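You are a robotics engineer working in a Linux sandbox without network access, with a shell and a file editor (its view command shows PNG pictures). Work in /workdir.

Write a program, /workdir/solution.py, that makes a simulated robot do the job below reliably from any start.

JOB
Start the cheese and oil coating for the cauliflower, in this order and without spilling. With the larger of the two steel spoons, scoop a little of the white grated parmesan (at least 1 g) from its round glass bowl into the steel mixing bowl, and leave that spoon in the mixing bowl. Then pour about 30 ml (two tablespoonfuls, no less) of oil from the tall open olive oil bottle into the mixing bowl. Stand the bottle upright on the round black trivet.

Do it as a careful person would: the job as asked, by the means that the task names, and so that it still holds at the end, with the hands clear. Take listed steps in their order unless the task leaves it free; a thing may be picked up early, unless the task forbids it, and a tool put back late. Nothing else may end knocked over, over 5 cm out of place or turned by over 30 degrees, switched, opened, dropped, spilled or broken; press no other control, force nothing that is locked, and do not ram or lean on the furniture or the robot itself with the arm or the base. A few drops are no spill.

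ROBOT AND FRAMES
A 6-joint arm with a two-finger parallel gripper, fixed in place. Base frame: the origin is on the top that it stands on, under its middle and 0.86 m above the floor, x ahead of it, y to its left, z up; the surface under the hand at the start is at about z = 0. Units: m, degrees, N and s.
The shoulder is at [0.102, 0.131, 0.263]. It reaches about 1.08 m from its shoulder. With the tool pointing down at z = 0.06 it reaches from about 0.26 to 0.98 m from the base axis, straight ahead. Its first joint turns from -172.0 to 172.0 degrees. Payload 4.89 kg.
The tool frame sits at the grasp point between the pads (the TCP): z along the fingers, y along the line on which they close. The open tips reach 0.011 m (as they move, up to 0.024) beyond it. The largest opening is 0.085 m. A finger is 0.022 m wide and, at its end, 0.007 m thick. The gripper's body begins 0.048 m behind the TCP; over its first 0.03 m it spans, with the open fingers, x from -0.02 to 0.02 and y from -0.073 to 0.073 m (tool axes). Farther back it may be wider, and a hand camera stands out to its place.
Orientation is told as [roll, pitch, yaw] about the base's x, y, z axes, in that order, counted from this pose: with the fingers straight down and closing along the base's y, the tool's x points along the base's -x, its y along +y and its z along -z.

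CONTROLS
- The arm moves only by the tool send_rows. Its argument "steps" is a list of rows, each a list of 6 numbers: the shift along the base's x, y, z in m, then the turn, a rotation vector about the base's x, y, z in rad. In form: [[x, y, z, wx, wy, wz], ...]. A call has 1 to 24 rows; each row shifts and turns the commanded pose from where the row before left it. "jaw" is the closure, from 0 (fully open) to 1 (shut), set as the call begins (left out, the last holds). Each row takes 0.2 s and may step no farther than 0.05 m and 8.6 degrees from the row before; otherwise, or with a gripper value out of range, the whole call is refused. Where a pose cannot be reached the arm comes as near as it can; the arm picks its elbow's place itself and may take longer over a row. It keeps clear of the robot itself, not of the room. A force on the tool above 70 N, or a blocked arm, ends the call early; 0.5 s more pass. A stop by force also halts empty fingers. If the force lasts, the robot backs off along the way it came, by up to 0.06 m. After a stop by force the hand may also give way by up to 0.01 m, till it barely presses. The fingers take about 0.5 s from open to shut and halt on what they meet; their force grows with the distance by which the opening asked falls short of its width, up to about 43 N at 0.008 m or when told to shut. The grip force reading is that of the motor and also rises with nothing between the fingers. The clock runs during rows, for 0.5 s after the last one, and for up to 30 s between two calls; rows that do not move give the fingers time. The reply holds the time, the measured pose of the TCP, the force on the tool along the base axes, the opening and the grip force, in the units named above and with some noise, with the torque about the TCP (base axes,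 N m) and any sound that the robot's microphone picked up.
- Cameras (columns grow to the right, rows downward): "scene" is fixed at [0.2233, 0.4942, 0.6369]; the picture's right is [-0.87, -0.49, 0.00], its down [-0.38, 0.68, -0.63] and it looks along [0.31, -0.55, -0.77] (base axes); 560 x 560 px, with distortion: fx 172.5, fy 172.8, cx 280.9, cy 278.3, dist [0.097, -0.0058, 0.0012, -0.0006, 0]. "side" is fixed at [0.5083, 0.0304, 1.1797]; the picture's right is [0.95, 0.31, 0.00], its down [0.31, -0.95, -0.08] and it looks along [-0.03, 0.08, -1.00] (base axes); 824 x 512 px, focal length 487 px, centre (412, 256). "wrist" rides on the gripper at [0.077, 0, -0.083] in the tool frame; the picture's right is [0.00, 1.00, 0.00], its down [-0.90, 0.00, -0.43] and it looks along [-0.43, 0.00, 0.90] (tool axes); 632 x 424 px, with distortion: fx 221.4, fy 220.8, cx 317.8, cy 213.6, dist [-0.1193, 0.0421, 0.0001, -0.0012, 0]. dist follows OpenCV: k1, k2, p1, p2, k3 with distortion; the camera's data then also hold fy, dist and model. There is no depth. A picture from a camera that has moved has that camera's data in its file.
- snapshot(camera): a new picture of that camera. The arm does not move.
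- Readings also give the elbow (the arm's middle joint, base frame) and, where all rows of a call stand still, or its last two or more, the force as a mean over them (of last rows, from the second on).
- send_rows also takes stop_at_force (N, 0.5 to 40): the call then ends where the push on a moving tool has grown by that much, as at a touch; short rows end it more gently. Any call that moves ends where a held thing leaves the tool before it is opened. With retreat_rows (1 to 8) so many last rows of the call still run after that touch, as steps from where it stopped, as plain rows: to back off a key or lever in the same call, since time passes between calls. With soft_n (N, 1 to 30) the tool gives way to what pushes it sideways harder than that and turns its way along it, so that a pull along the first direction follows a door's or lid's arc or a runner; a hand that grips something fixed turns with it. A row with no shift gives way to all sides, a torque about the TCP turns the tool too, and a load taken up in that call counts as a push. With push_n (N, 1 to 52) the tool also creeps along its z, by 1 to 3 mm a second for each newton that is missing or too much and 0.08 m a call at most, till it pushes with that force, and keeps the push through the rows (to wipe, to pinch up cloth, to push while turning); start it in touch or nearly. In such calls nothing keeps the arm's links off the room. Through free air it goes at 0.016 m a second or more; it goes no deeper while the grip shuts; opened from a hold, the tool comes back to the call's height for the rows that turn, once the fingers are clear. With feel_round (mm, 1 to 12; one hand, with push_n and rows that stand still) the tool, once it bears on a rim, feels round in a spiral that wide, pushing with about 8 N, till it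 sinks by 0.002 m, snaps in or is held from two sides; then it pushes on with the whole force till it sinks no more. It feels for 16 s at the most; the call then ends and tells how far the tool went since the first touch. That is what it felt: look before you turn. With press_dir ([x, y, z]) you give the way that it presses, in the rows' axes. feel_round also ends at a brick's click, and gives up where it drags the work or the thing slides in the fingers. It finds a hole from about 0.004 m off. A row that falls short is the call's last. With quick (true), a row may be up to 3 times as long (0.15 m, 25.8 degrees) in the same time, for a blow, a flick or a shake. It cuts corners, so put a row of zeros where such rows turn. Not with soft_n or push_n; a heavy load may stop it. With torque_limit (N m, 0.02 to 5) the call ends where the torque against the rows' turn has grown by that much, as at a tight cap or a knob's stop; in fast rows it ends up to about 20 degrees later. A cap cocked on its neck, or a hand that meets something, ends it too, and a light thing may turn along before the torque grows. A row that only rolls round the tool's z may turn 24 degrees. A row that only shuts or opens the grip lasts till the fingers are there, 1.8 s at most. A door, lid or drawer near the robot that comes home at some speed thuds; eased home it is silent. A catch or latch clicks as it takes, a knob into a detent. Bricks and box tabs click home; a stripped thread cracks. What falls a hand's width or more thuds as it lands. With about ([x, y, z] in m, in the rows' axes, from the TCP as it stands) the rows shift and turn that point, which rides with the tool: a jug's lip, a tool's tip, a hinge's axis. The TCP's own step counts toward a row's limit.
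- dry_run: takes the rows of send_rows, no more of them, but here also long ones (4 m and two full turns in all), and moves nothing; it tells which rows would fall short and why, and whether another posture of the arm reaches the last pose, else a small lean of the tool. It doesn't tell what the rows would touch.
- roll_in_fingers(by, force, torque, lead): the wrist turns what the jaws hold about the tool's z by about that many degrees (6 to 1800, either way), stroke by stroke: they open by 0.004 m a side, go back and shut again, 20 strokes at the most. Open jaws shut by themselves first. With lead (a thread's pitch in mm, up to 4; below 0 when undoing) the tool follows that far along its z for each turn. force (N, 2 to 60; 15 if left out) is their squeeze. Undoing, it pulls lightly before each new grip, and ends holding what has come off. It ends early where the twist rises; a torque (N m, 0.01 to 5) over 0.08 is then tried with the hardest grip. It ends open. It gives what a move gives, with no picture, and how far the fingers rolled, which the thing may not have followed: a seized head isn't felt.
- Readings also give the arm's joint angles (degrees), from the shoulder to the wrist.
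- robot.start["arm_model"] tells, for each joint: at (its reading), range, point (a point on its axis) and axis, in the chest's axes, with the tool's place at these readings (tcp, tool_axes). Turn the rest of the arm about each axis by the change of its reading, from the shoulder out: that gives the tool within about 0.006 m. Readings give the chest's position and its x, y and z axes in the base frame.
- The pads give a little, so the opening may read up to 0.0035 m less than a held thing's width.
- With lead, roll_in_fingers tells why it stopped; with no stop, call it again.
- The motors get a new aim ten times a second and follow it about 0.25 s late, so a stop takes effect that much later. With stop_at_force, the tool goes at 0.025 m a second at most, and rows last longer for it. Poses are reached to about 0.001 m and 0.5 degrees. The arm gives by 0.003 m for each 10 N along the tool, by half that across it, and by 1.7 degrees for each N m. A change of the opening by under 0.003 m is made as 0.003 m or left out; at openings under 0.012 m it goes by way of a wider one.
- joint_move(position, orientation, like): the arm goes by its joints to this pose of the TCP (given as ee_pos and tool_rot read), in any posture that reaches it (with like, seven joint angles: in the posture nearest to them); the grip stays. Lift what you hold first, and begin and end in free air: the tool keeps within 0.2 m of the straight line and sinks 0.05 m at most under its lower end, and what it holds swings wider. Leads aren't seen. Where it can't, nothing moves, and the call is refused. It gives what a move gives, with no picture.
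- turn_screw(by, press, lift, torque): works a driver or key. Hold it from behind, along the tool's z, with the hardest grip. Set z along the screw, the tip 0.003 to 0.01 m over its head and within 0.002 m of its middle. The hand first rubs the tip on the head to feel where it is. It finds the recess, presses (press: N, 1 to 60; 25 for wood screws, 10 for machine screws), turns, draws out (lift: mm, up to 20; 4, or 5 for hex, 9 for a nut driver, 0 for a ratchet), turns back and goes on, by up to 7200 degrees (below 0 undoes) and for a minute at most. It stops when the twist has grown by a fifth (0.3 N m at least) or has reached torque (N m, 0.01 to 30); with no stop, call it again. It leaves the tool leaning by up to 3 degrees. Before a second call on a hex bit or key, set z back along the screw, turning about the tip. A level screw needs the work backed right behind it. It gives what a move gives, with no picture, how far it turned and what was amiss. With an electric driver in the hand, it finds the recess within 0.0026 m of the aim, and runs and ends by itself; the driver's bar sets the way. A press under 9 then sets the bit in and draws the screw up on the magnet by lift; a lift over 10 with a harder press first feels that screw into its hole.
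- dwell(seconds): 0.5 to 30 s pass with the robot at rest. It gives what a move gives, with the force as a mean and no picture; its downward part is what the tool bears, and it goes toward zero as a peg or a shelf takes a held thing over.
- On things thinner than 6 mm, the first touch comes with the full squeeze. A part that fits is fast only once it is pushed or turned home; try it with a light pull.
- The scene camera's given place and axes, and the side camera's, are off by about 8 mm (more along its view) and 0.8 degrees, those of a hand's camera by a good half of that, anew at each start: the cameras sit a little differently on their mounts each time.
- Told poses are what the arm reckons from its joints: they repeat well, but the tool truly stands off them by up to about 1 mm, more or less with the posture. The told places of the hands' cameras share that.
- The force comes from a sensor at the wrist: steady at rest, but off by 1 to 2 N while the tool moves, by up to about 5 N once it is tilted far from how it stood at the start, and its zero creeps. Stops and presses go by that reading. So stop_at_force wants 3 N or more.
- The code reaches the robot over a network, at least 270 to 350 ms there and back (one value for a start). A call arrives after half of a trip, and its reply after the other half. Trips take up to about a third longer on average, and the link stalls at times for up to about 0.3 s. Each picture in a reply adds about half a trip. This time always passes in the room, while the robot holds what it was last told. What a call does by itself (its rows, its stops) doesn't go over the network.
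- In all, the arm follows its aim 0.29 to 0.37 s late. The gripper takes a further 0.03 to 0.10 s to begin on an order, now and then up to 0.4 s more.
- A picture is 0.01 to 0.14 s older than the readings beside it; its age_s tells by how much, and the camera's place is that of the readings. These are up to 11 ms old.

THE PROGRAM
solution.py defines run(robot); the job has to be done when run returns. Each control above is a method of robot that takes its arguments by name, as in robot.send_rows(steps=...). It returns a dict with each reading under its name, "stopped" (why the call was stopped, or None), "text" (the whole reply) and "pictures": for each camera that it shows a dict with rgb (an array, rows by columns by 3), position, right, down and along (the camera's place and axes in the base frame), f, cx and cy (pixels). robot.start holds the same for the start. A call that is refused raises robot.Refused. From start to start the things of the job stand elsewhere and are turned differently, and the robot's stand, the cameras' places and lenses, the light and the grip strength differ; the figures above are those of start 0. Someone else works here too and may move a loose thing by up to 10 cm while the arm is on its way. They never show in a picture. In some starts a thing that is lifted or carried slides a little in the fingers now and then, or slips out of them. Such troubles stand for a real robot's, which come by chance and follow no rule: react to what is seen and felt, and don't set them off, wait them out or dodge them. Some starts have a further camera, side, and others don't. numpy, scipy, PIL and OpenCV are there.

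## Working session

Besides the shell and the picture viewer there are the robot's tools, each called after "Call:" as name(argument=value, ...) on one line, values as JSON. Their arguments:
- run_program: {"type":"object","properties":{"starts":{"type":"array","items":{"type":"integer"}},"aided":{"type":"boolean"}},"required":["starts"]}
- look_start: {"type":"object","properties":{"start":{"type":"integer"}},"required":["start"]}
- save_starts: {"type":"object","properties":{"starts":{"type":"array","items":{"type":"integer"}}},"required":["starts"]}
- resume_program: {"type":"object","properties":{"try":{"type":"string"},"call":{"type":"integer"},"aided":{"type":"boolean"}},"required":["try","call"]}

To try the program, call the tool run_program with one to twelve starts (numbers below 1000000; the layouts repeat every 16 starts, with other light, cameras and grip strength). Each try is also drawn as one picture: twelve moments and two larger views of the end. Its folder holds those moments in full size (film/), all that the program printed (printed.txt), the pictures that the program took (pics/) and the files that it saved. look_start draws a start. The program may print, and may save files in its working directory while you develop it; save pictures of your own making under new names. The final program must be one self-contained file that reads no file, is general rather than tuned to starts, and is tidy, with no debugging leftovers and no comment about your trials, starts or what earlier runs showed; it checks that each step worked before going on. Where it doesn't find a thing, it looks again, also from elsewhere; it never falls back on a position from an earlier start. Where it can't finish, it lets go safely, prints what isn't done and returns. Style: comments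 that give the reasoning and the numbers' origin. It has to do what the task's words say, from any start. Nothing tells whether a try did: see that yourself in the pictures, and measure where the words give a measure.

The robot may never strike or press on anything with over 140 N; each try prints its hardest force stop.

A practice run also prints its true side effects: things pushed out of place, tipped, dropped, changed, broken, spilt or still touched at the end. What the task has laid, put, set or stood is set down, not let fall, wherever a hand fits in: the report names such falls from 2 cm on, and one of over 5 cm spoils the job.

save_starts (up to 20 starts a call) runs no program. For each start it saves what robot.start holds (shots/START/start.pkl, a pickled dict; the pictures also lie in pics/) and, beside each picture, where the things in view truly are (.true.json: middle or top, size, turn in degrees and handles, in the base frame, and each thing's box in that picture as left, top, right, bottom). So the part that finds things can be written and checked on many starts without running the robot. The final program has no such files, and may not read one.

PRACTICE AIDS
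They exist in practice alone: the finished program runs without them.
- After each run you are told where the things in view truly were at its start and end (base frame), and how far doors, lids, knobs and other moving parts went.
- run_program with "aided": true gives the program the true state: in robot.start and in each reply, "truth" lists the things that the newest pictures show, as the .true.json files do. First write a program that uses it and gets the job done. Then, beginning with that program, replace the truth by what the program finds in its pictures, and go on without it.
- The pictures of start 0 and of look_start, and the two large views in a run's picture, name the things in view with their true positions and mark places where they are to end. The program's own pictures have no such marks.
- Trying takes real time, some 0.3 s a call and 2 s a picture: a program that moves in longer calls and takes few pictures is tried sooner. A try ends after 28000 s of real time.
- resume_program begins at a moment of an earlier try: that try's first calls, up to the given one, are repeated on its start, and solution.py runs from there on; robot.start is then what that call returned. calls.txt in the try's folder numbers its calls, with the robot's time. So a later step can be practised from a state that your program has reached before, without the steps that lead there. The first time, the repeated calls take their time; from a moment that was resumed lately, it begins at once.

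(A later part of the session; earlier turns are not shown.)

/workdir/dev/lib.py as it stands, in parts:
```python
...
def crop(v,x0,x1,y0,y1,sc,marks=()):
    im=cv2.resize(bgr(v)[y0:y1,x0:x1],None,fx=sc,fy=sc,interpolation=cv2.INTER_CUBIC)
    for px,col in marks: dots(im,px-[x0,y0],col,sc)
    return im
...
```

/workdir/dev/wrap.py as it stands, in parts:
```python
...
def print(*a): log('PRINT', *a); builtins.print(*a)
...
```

View /tmp/c.png

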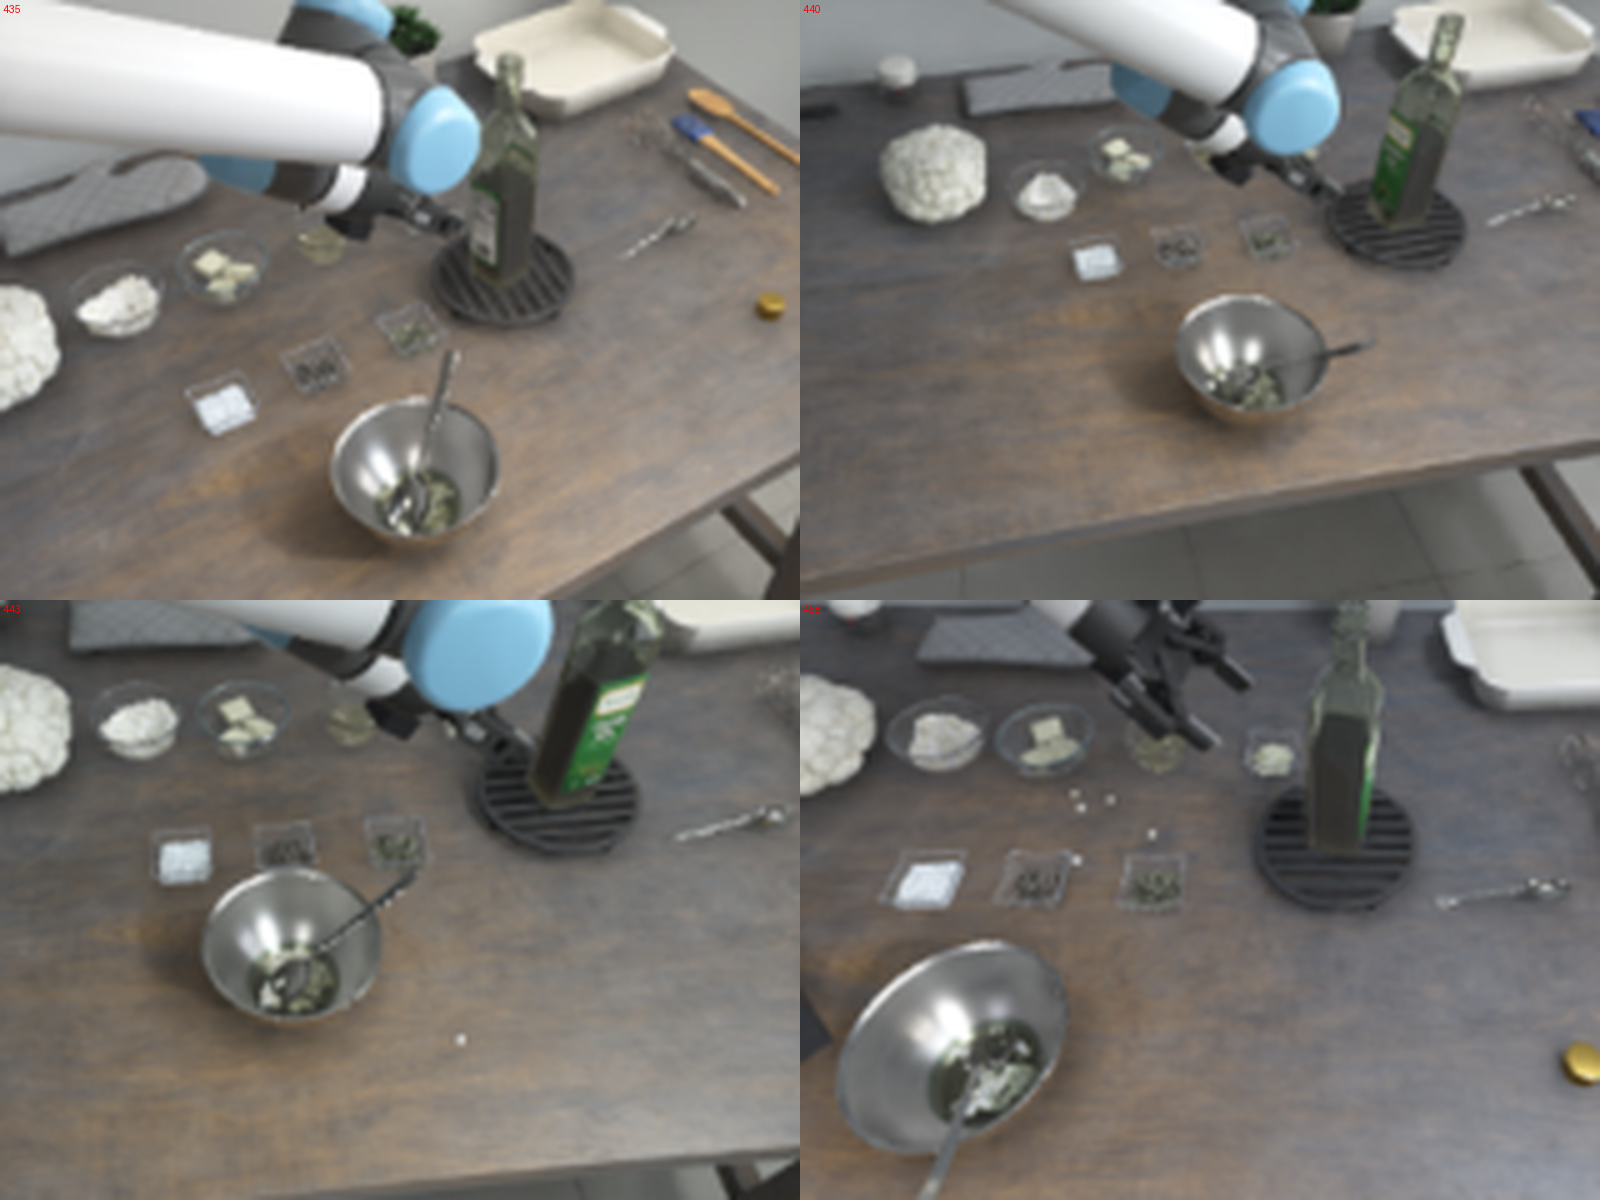

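View /workdir/runs/043_start458/film.png

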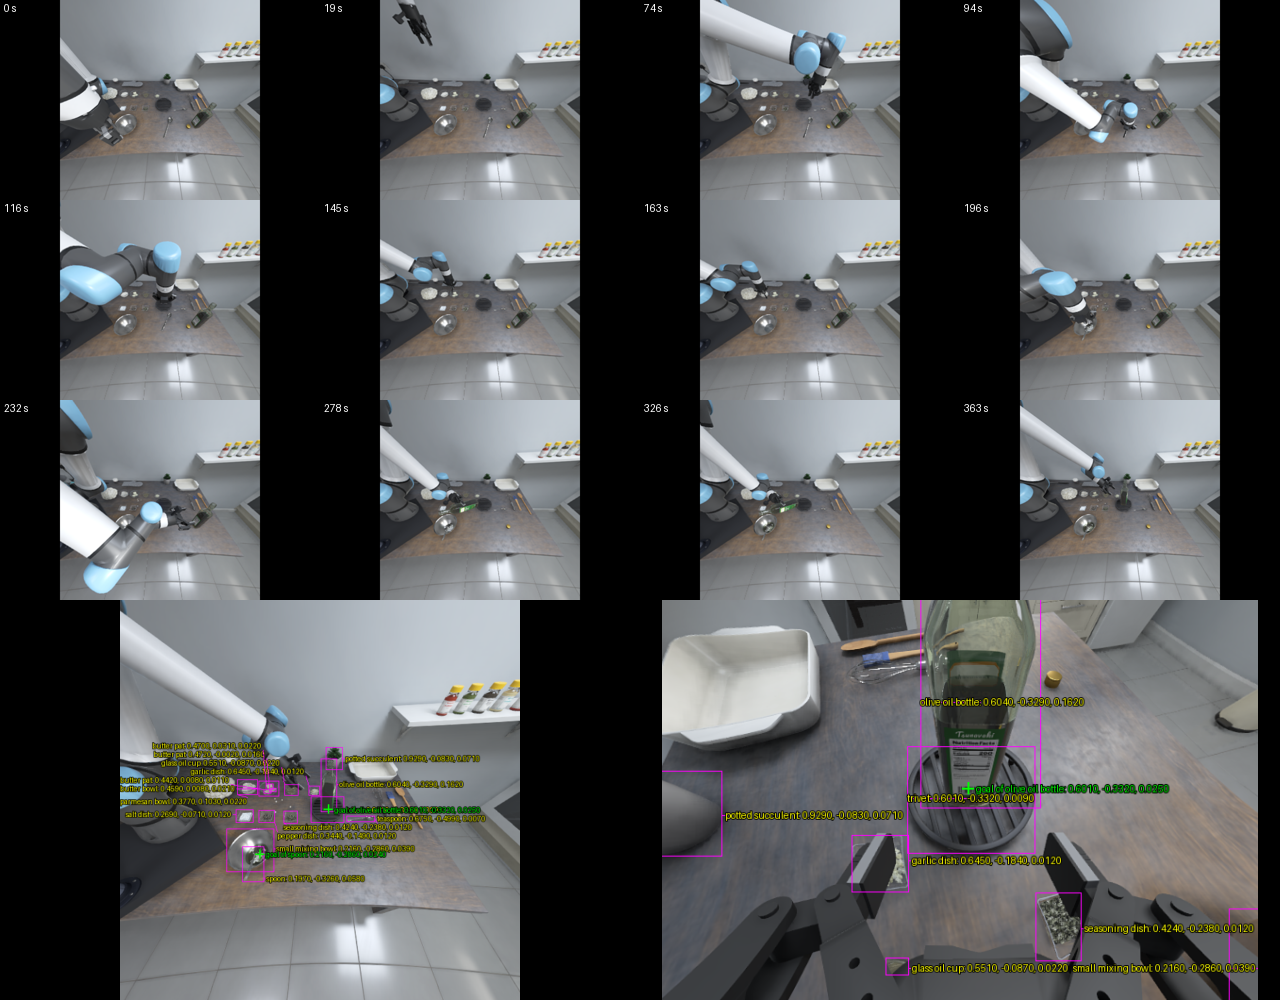

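View /workdir/runs/043_start443/film.png

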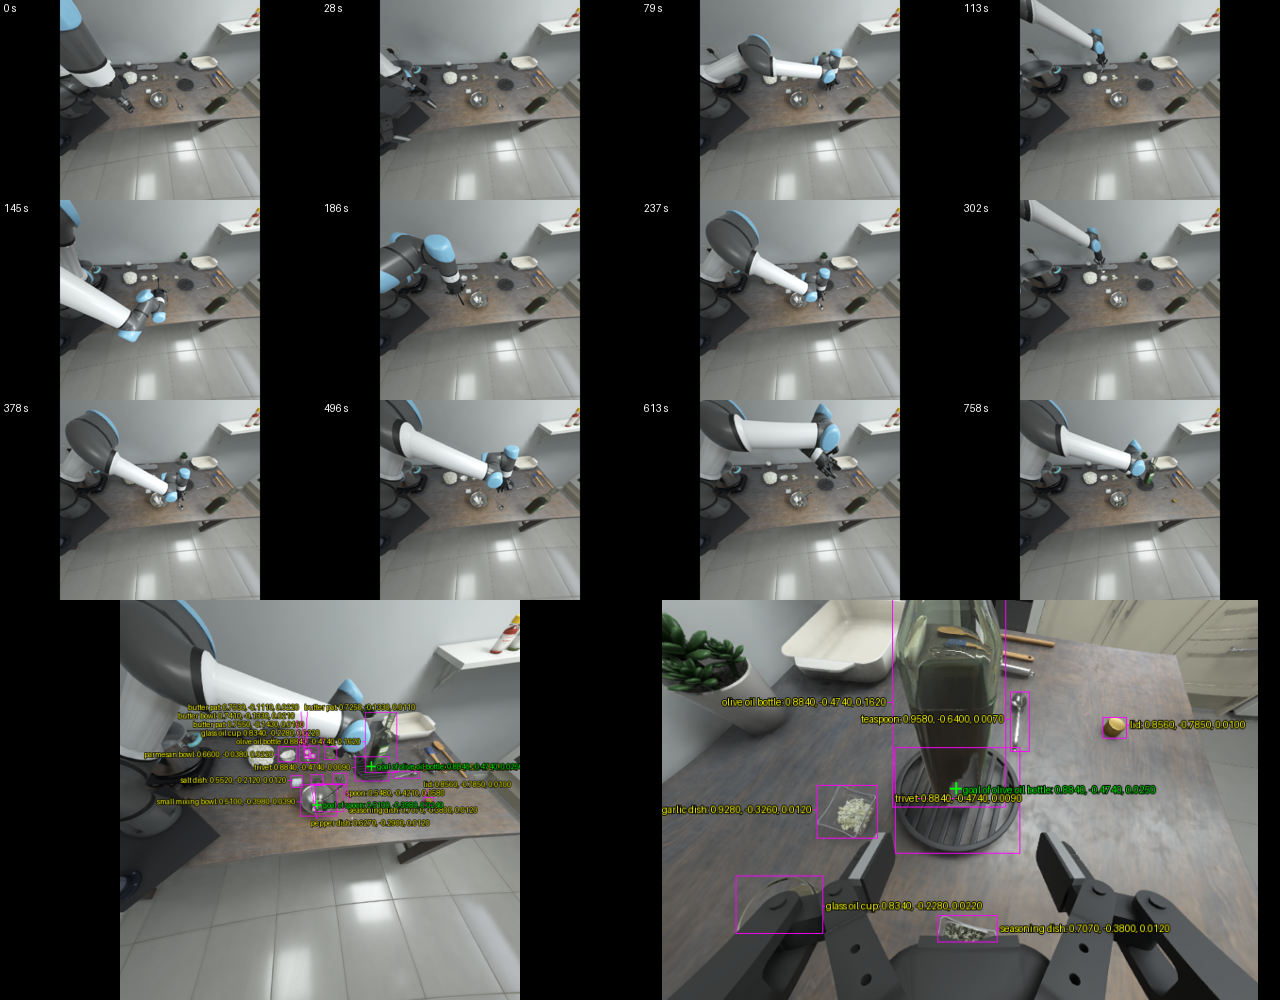

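```bash
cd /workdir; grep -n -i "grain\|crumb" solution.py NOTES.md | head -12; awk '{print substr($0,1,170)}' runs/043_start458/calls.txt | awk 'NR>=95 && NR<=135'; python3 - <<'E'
import glob
from PIL import Image,ImageDraw
W=Image.new('RGB',(1600,1200))
box={434:(250,100,450,300),436:(220,130,380,290),437:(230,130,390,290),438:(230,140,390,300),441:(230,150,430,350),445:(270,90,430,250),446:(280,150,440,310),449:(220,150,380,310)}
for i,(s,b) in enumerate(box.items()):
    f=sorted(glob.glob('runs/043_start%d/film/*.png'%s))[-1]
    im=Image.open(f).convert('RGB').crop(b).resize((533,400) if False else (400,400),Image.LANCZOS)
    ImageDraw.Draw(im).text((3,3),str(s),fill='red'); W.paste(im,((i%4)*400,(i//4)*400))
for i,f in enumerate(sorted(glob.glob('runs/043_start458/film/*.png'))[5:9]):
    im=Image.open(f).convert('RGB').crop((215,160,345,290)).resize((400,400),Image.LANCZOS)
    ImageDraw.Draw(im).text((3,3),'458 '+f[-11:-4],fill='red'); W.paste(im,(i*400,800))
W.save('/tmp/d.png')
E
ls runs/043_start458/pics | grep png | sed -n '60,120p' | tr '\n' ' '
```

```text
solution.py:388:    """Patches of the table's grain that two views share, as (view, view, ray, ray) in camera axes."""
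solution.py:394:        grain = read(view.grey, pixels)
solution.py:396:        maps.append((np.tanh((blur(grain, 1.2) - blur(grain, 6)) / 0.05),
solution.py:555:FAINT = 0.03                                  # slope of the log brightness per pixel that wood grain reaches
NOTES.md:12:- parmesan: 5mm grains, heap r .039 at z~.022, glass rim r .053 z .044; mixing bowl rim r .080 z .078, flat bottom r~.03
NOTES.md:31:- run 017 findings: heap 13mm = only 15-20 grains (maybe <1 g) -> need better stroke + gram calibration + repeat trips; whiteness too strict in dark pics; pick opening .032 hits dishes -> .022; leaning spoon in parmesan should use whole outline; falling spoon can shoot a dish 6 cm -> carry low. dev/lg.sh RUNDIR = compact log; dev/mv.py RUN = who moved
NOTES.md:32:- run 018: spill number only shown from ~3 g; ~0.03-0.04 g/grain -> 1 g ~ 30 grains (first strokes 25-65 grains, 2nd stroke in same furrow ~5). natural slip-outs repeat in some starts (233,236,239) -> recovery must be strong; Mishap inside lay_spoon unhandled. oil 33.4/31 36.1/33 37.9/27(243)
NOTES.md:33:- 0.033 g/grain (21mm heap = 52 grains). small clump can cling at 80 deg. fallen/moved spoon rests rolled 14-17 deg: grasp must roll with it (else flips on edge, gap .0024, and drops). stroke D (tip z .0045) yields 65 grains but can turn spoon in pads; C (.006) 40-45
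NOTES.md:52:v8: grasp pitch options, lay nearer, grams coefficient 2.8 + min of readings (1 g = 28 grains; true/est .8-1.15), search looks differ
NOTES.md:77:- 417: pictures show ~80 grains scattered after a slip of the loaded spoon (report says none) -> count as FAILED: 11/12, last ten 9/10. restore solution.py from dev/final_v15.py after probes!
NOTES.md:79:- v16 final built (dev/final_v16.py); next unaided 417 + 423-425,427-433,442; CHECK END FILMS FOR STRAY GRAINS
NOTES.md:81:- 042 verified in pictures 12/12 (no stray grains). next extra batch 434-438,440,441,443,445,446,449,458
95 200.0 s send_rows
96 200.4 s dry_run
97 203.8 s send_rows
98 207.9 s joint_move
99 208.3 s dry_run
100 208.8 s dry_run
101 211.2 s send_rows
102 211.6 s snapshot
103 212.2 s dry_run
104 212.6 s dry_run
105 216.4 s send_rows
106 216.8 s snapshot
107 217.3 s dry_run
108 217.7 s dry_run
109 220.3 s send_rows
110 220.7 s snapshot
111 229.6 s dry_run
112 230.0 s dry_run
113 232.2 s send_rows
114 232.6 s snapshot
115 233.3 s dry_run
116 235.4 s send_rows
117 235.8 s snapshot
118 239.1 s send_rows
119 240.9 s send_rows
120 243.1 s send_rows
121 243.4 s snapshot
122 247.4 s send_rows
123 247.7 s snapshot
124 249.6 s dry_run
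125 250.2 s dry_run
126 254.4 s send_rows
127 258.6 s send_rows
128 258.9 s snapshot
129 259.6 s dry_run
130 260.0 s dry_run
131 263.6 s send_rows
132 268.3 s send_rows
133 268.6 s snapshot
134 271.5 s send_rows
135 271.9 s snapshot
```

View /tmp/d.png

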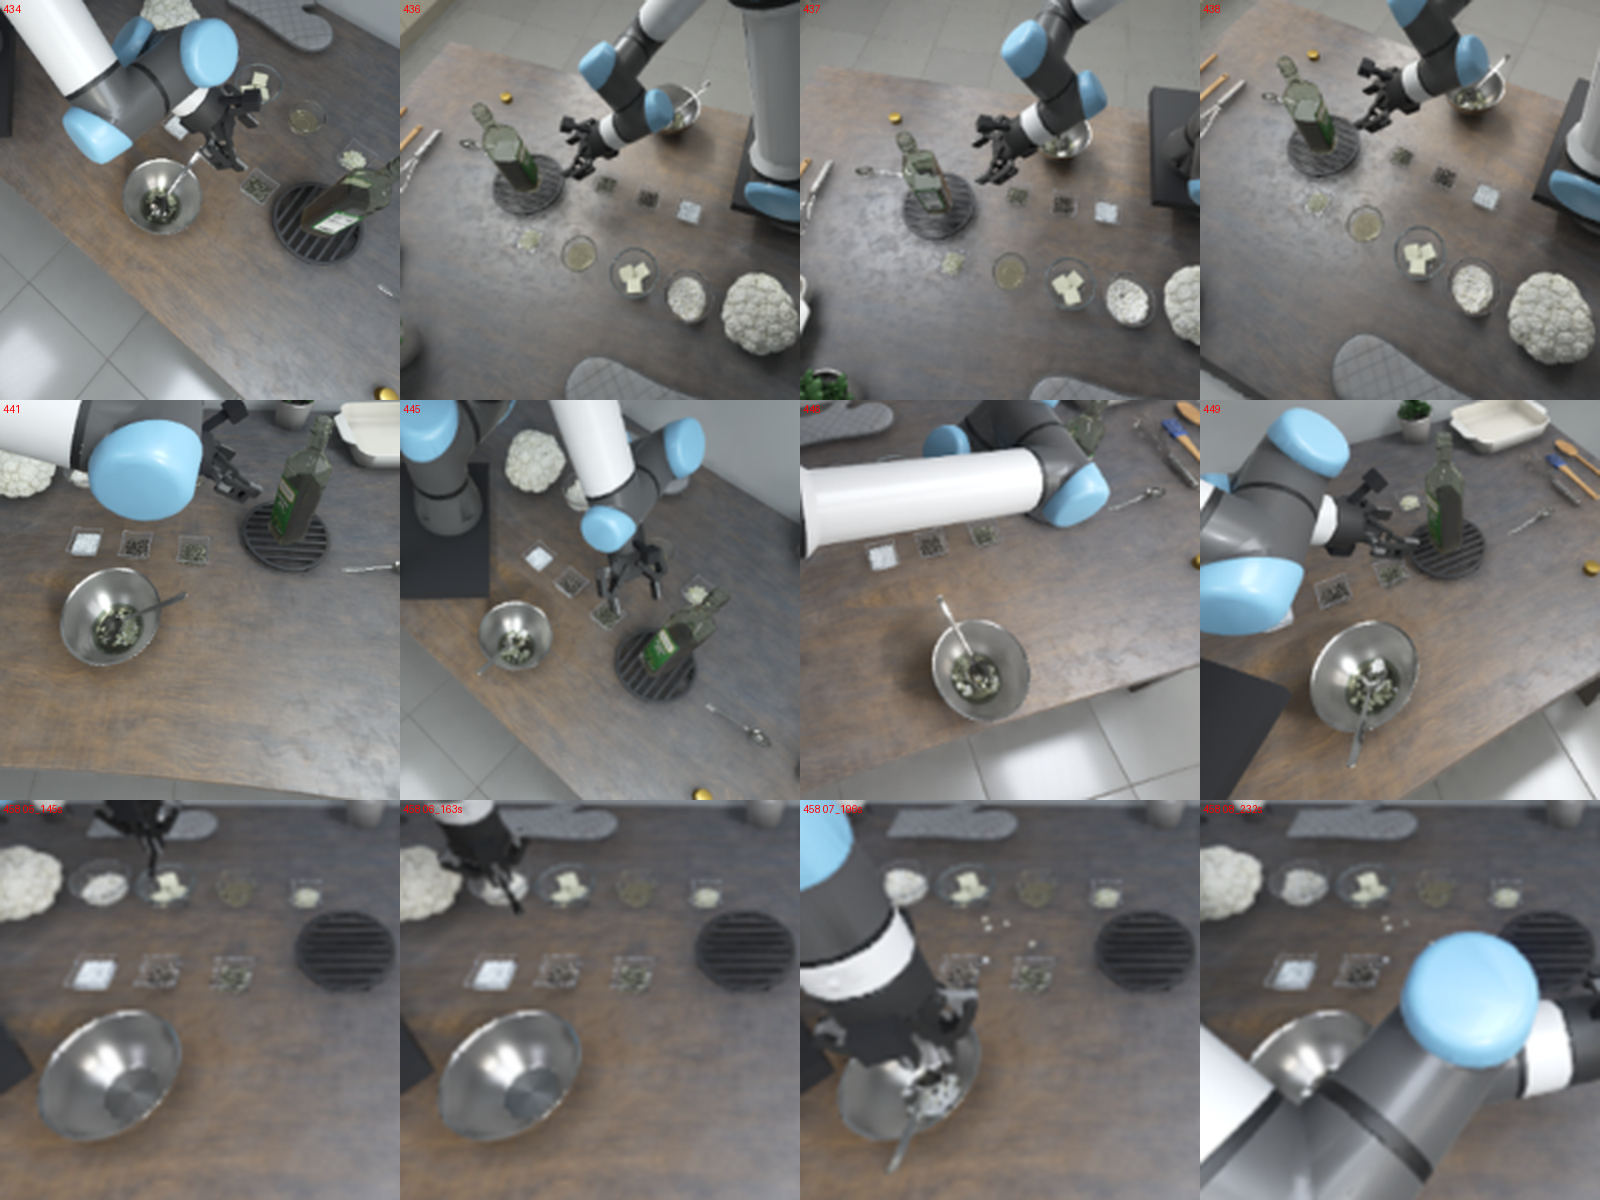

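```bash
cd /workdir; ls runs | sed 's/.*start//' | sort -n | uniq | tail -8 | tr '\n' ' '; echo; awk '$2>=158 && $2<=200' runs/043_start458/calls.txt | cut -c1-150 | tr '\n' ';'; echo; ls runs/043_start458/pics | grep wrist.png | tr '\n' ' '; python3 - <<'E'
import glob
from PIL import Image,ImageDraw
calls=[l.split() for l in open('runs/043_start458/calls.txt') if l[0].isdigit() or l.strip()[0].isdigit()]
t={int(c[0]):float(c[1]) for c in calls}
fs=[f for f in sorted(glob.glob('runs/043_start458/pics/*_wrist.png')) if 160<=t.get(int(f.split('/')[-1][:3]),0)<=200]
print(fs)
fs=fs[:12]
W=Image.new('RGB',(4*400,3*300))
for i,f in enumerate(fs):
    im=Image.open(f).convert('RGB').crop((116,0,516,300)); n=int(f.split('/')[-1][:3])
    ImageDraw.Draw(im).text((3,3),'%d %.0fs'%(n,t[n]),fill='red'); W.paste(im,((i%4)*400,(i//4)*300))
W.save('/tmp/e.png')
E
```

```text
440 441 442 443 445 446 449 458 
74 159.1 s send_rows;75 163.5 s send_rows;76 163.8 s snapshot;77 165.7 s dry_run;78 166.2 s dry_run;79 171.2 s send_rows;80 171.6 s snapshot;81 173.5 s dry_run;82 173.9 s dry_run;83 176.5 s send_rows;84 176.9 s snapshot;85 178.0 s dry_run;86 181.0 s send_rows;87 184.8 s send_rows;88 185.2 s snapshot;89 189.3 s send_rows;90 190.9 s send_rows;91 193.3 s send_rows;92 194.1 s dry_run;93 196.4 s send_rows;94 196.7 s snapshot;95 200.0 s send_rows;
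000_wrist.png 001_wrist.png 003_wrist.png 008_wrist.png 012_wrist.png 016_wrist.png 019_wrist.png 023_wrist.png 026_wrist.png 031_wrist.png 035_wrist.png 039_wrist.png 044_wrist.png 049_wrist.png 060_wrist.png 064_wrist.png 068_wrist.png 072_wrist.png 077_wrist.png 082_wrist.png 086_wrist.png 093_wrist.png 097_wrist.png 102_wrist.png 107_wrist.png 114_wrist.png 123_wrist.png 127_wrist.png 132_wrist.png 137_wrist.png 140_wrist.png 144_wrist.png 147_wrist.png 152_wrist.png 158_wrist.png 160_wrist.png 162_wrist.png 164_wrist.png 167_wrist.png 169_wrist.png 171_wrist.png 176_wrist.png 178_wrist.png 180_wrist.png 185_wrist.png 187_wrist.png 189_wrist.png 193_wrist.png 196_wrist.png 198_wrist.png 203_wrist.png 204_wrist.png 213_wrist.png 216_wrist.png ['runs/043_start458/pics/077_wrist.png', 'runs/043_start458/pics/082_wrist.png', 'runs/043_start458/pics/086_wrist.png', 'runs/043_start458/pics/093_wrist.png']
```

View /tmp/e.png

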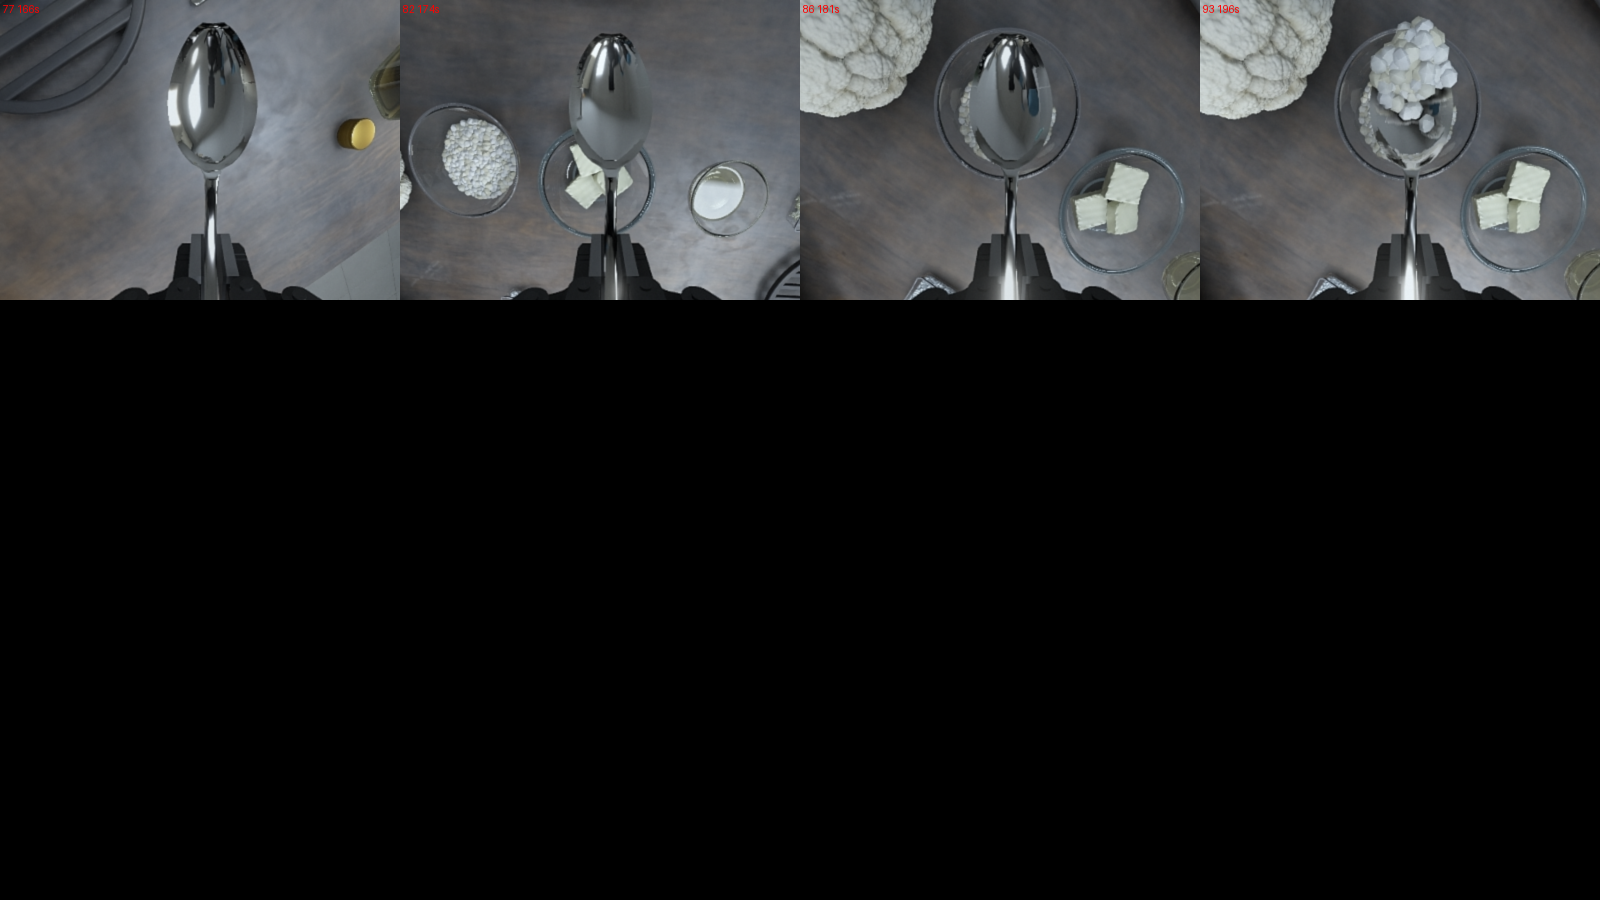

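```bash
cd /workdir; python3 - <<'E'
from PIL import Image,ImageDraw
W=Image.new('RGB',(1264,848))
for i,n in enumerate((93,97,102,107)):
    im=Image.open('runs/043_start458/pics/%03d_wrist.png'%n).convert('RGB')
    ImageDraw.Draw(im).text((3,3),str(n),fill='red'); W.paste(im,((i%2)*632,(i//2)*424))
W.save('/tmp/e.png')
E
```

```text
(no output)
```

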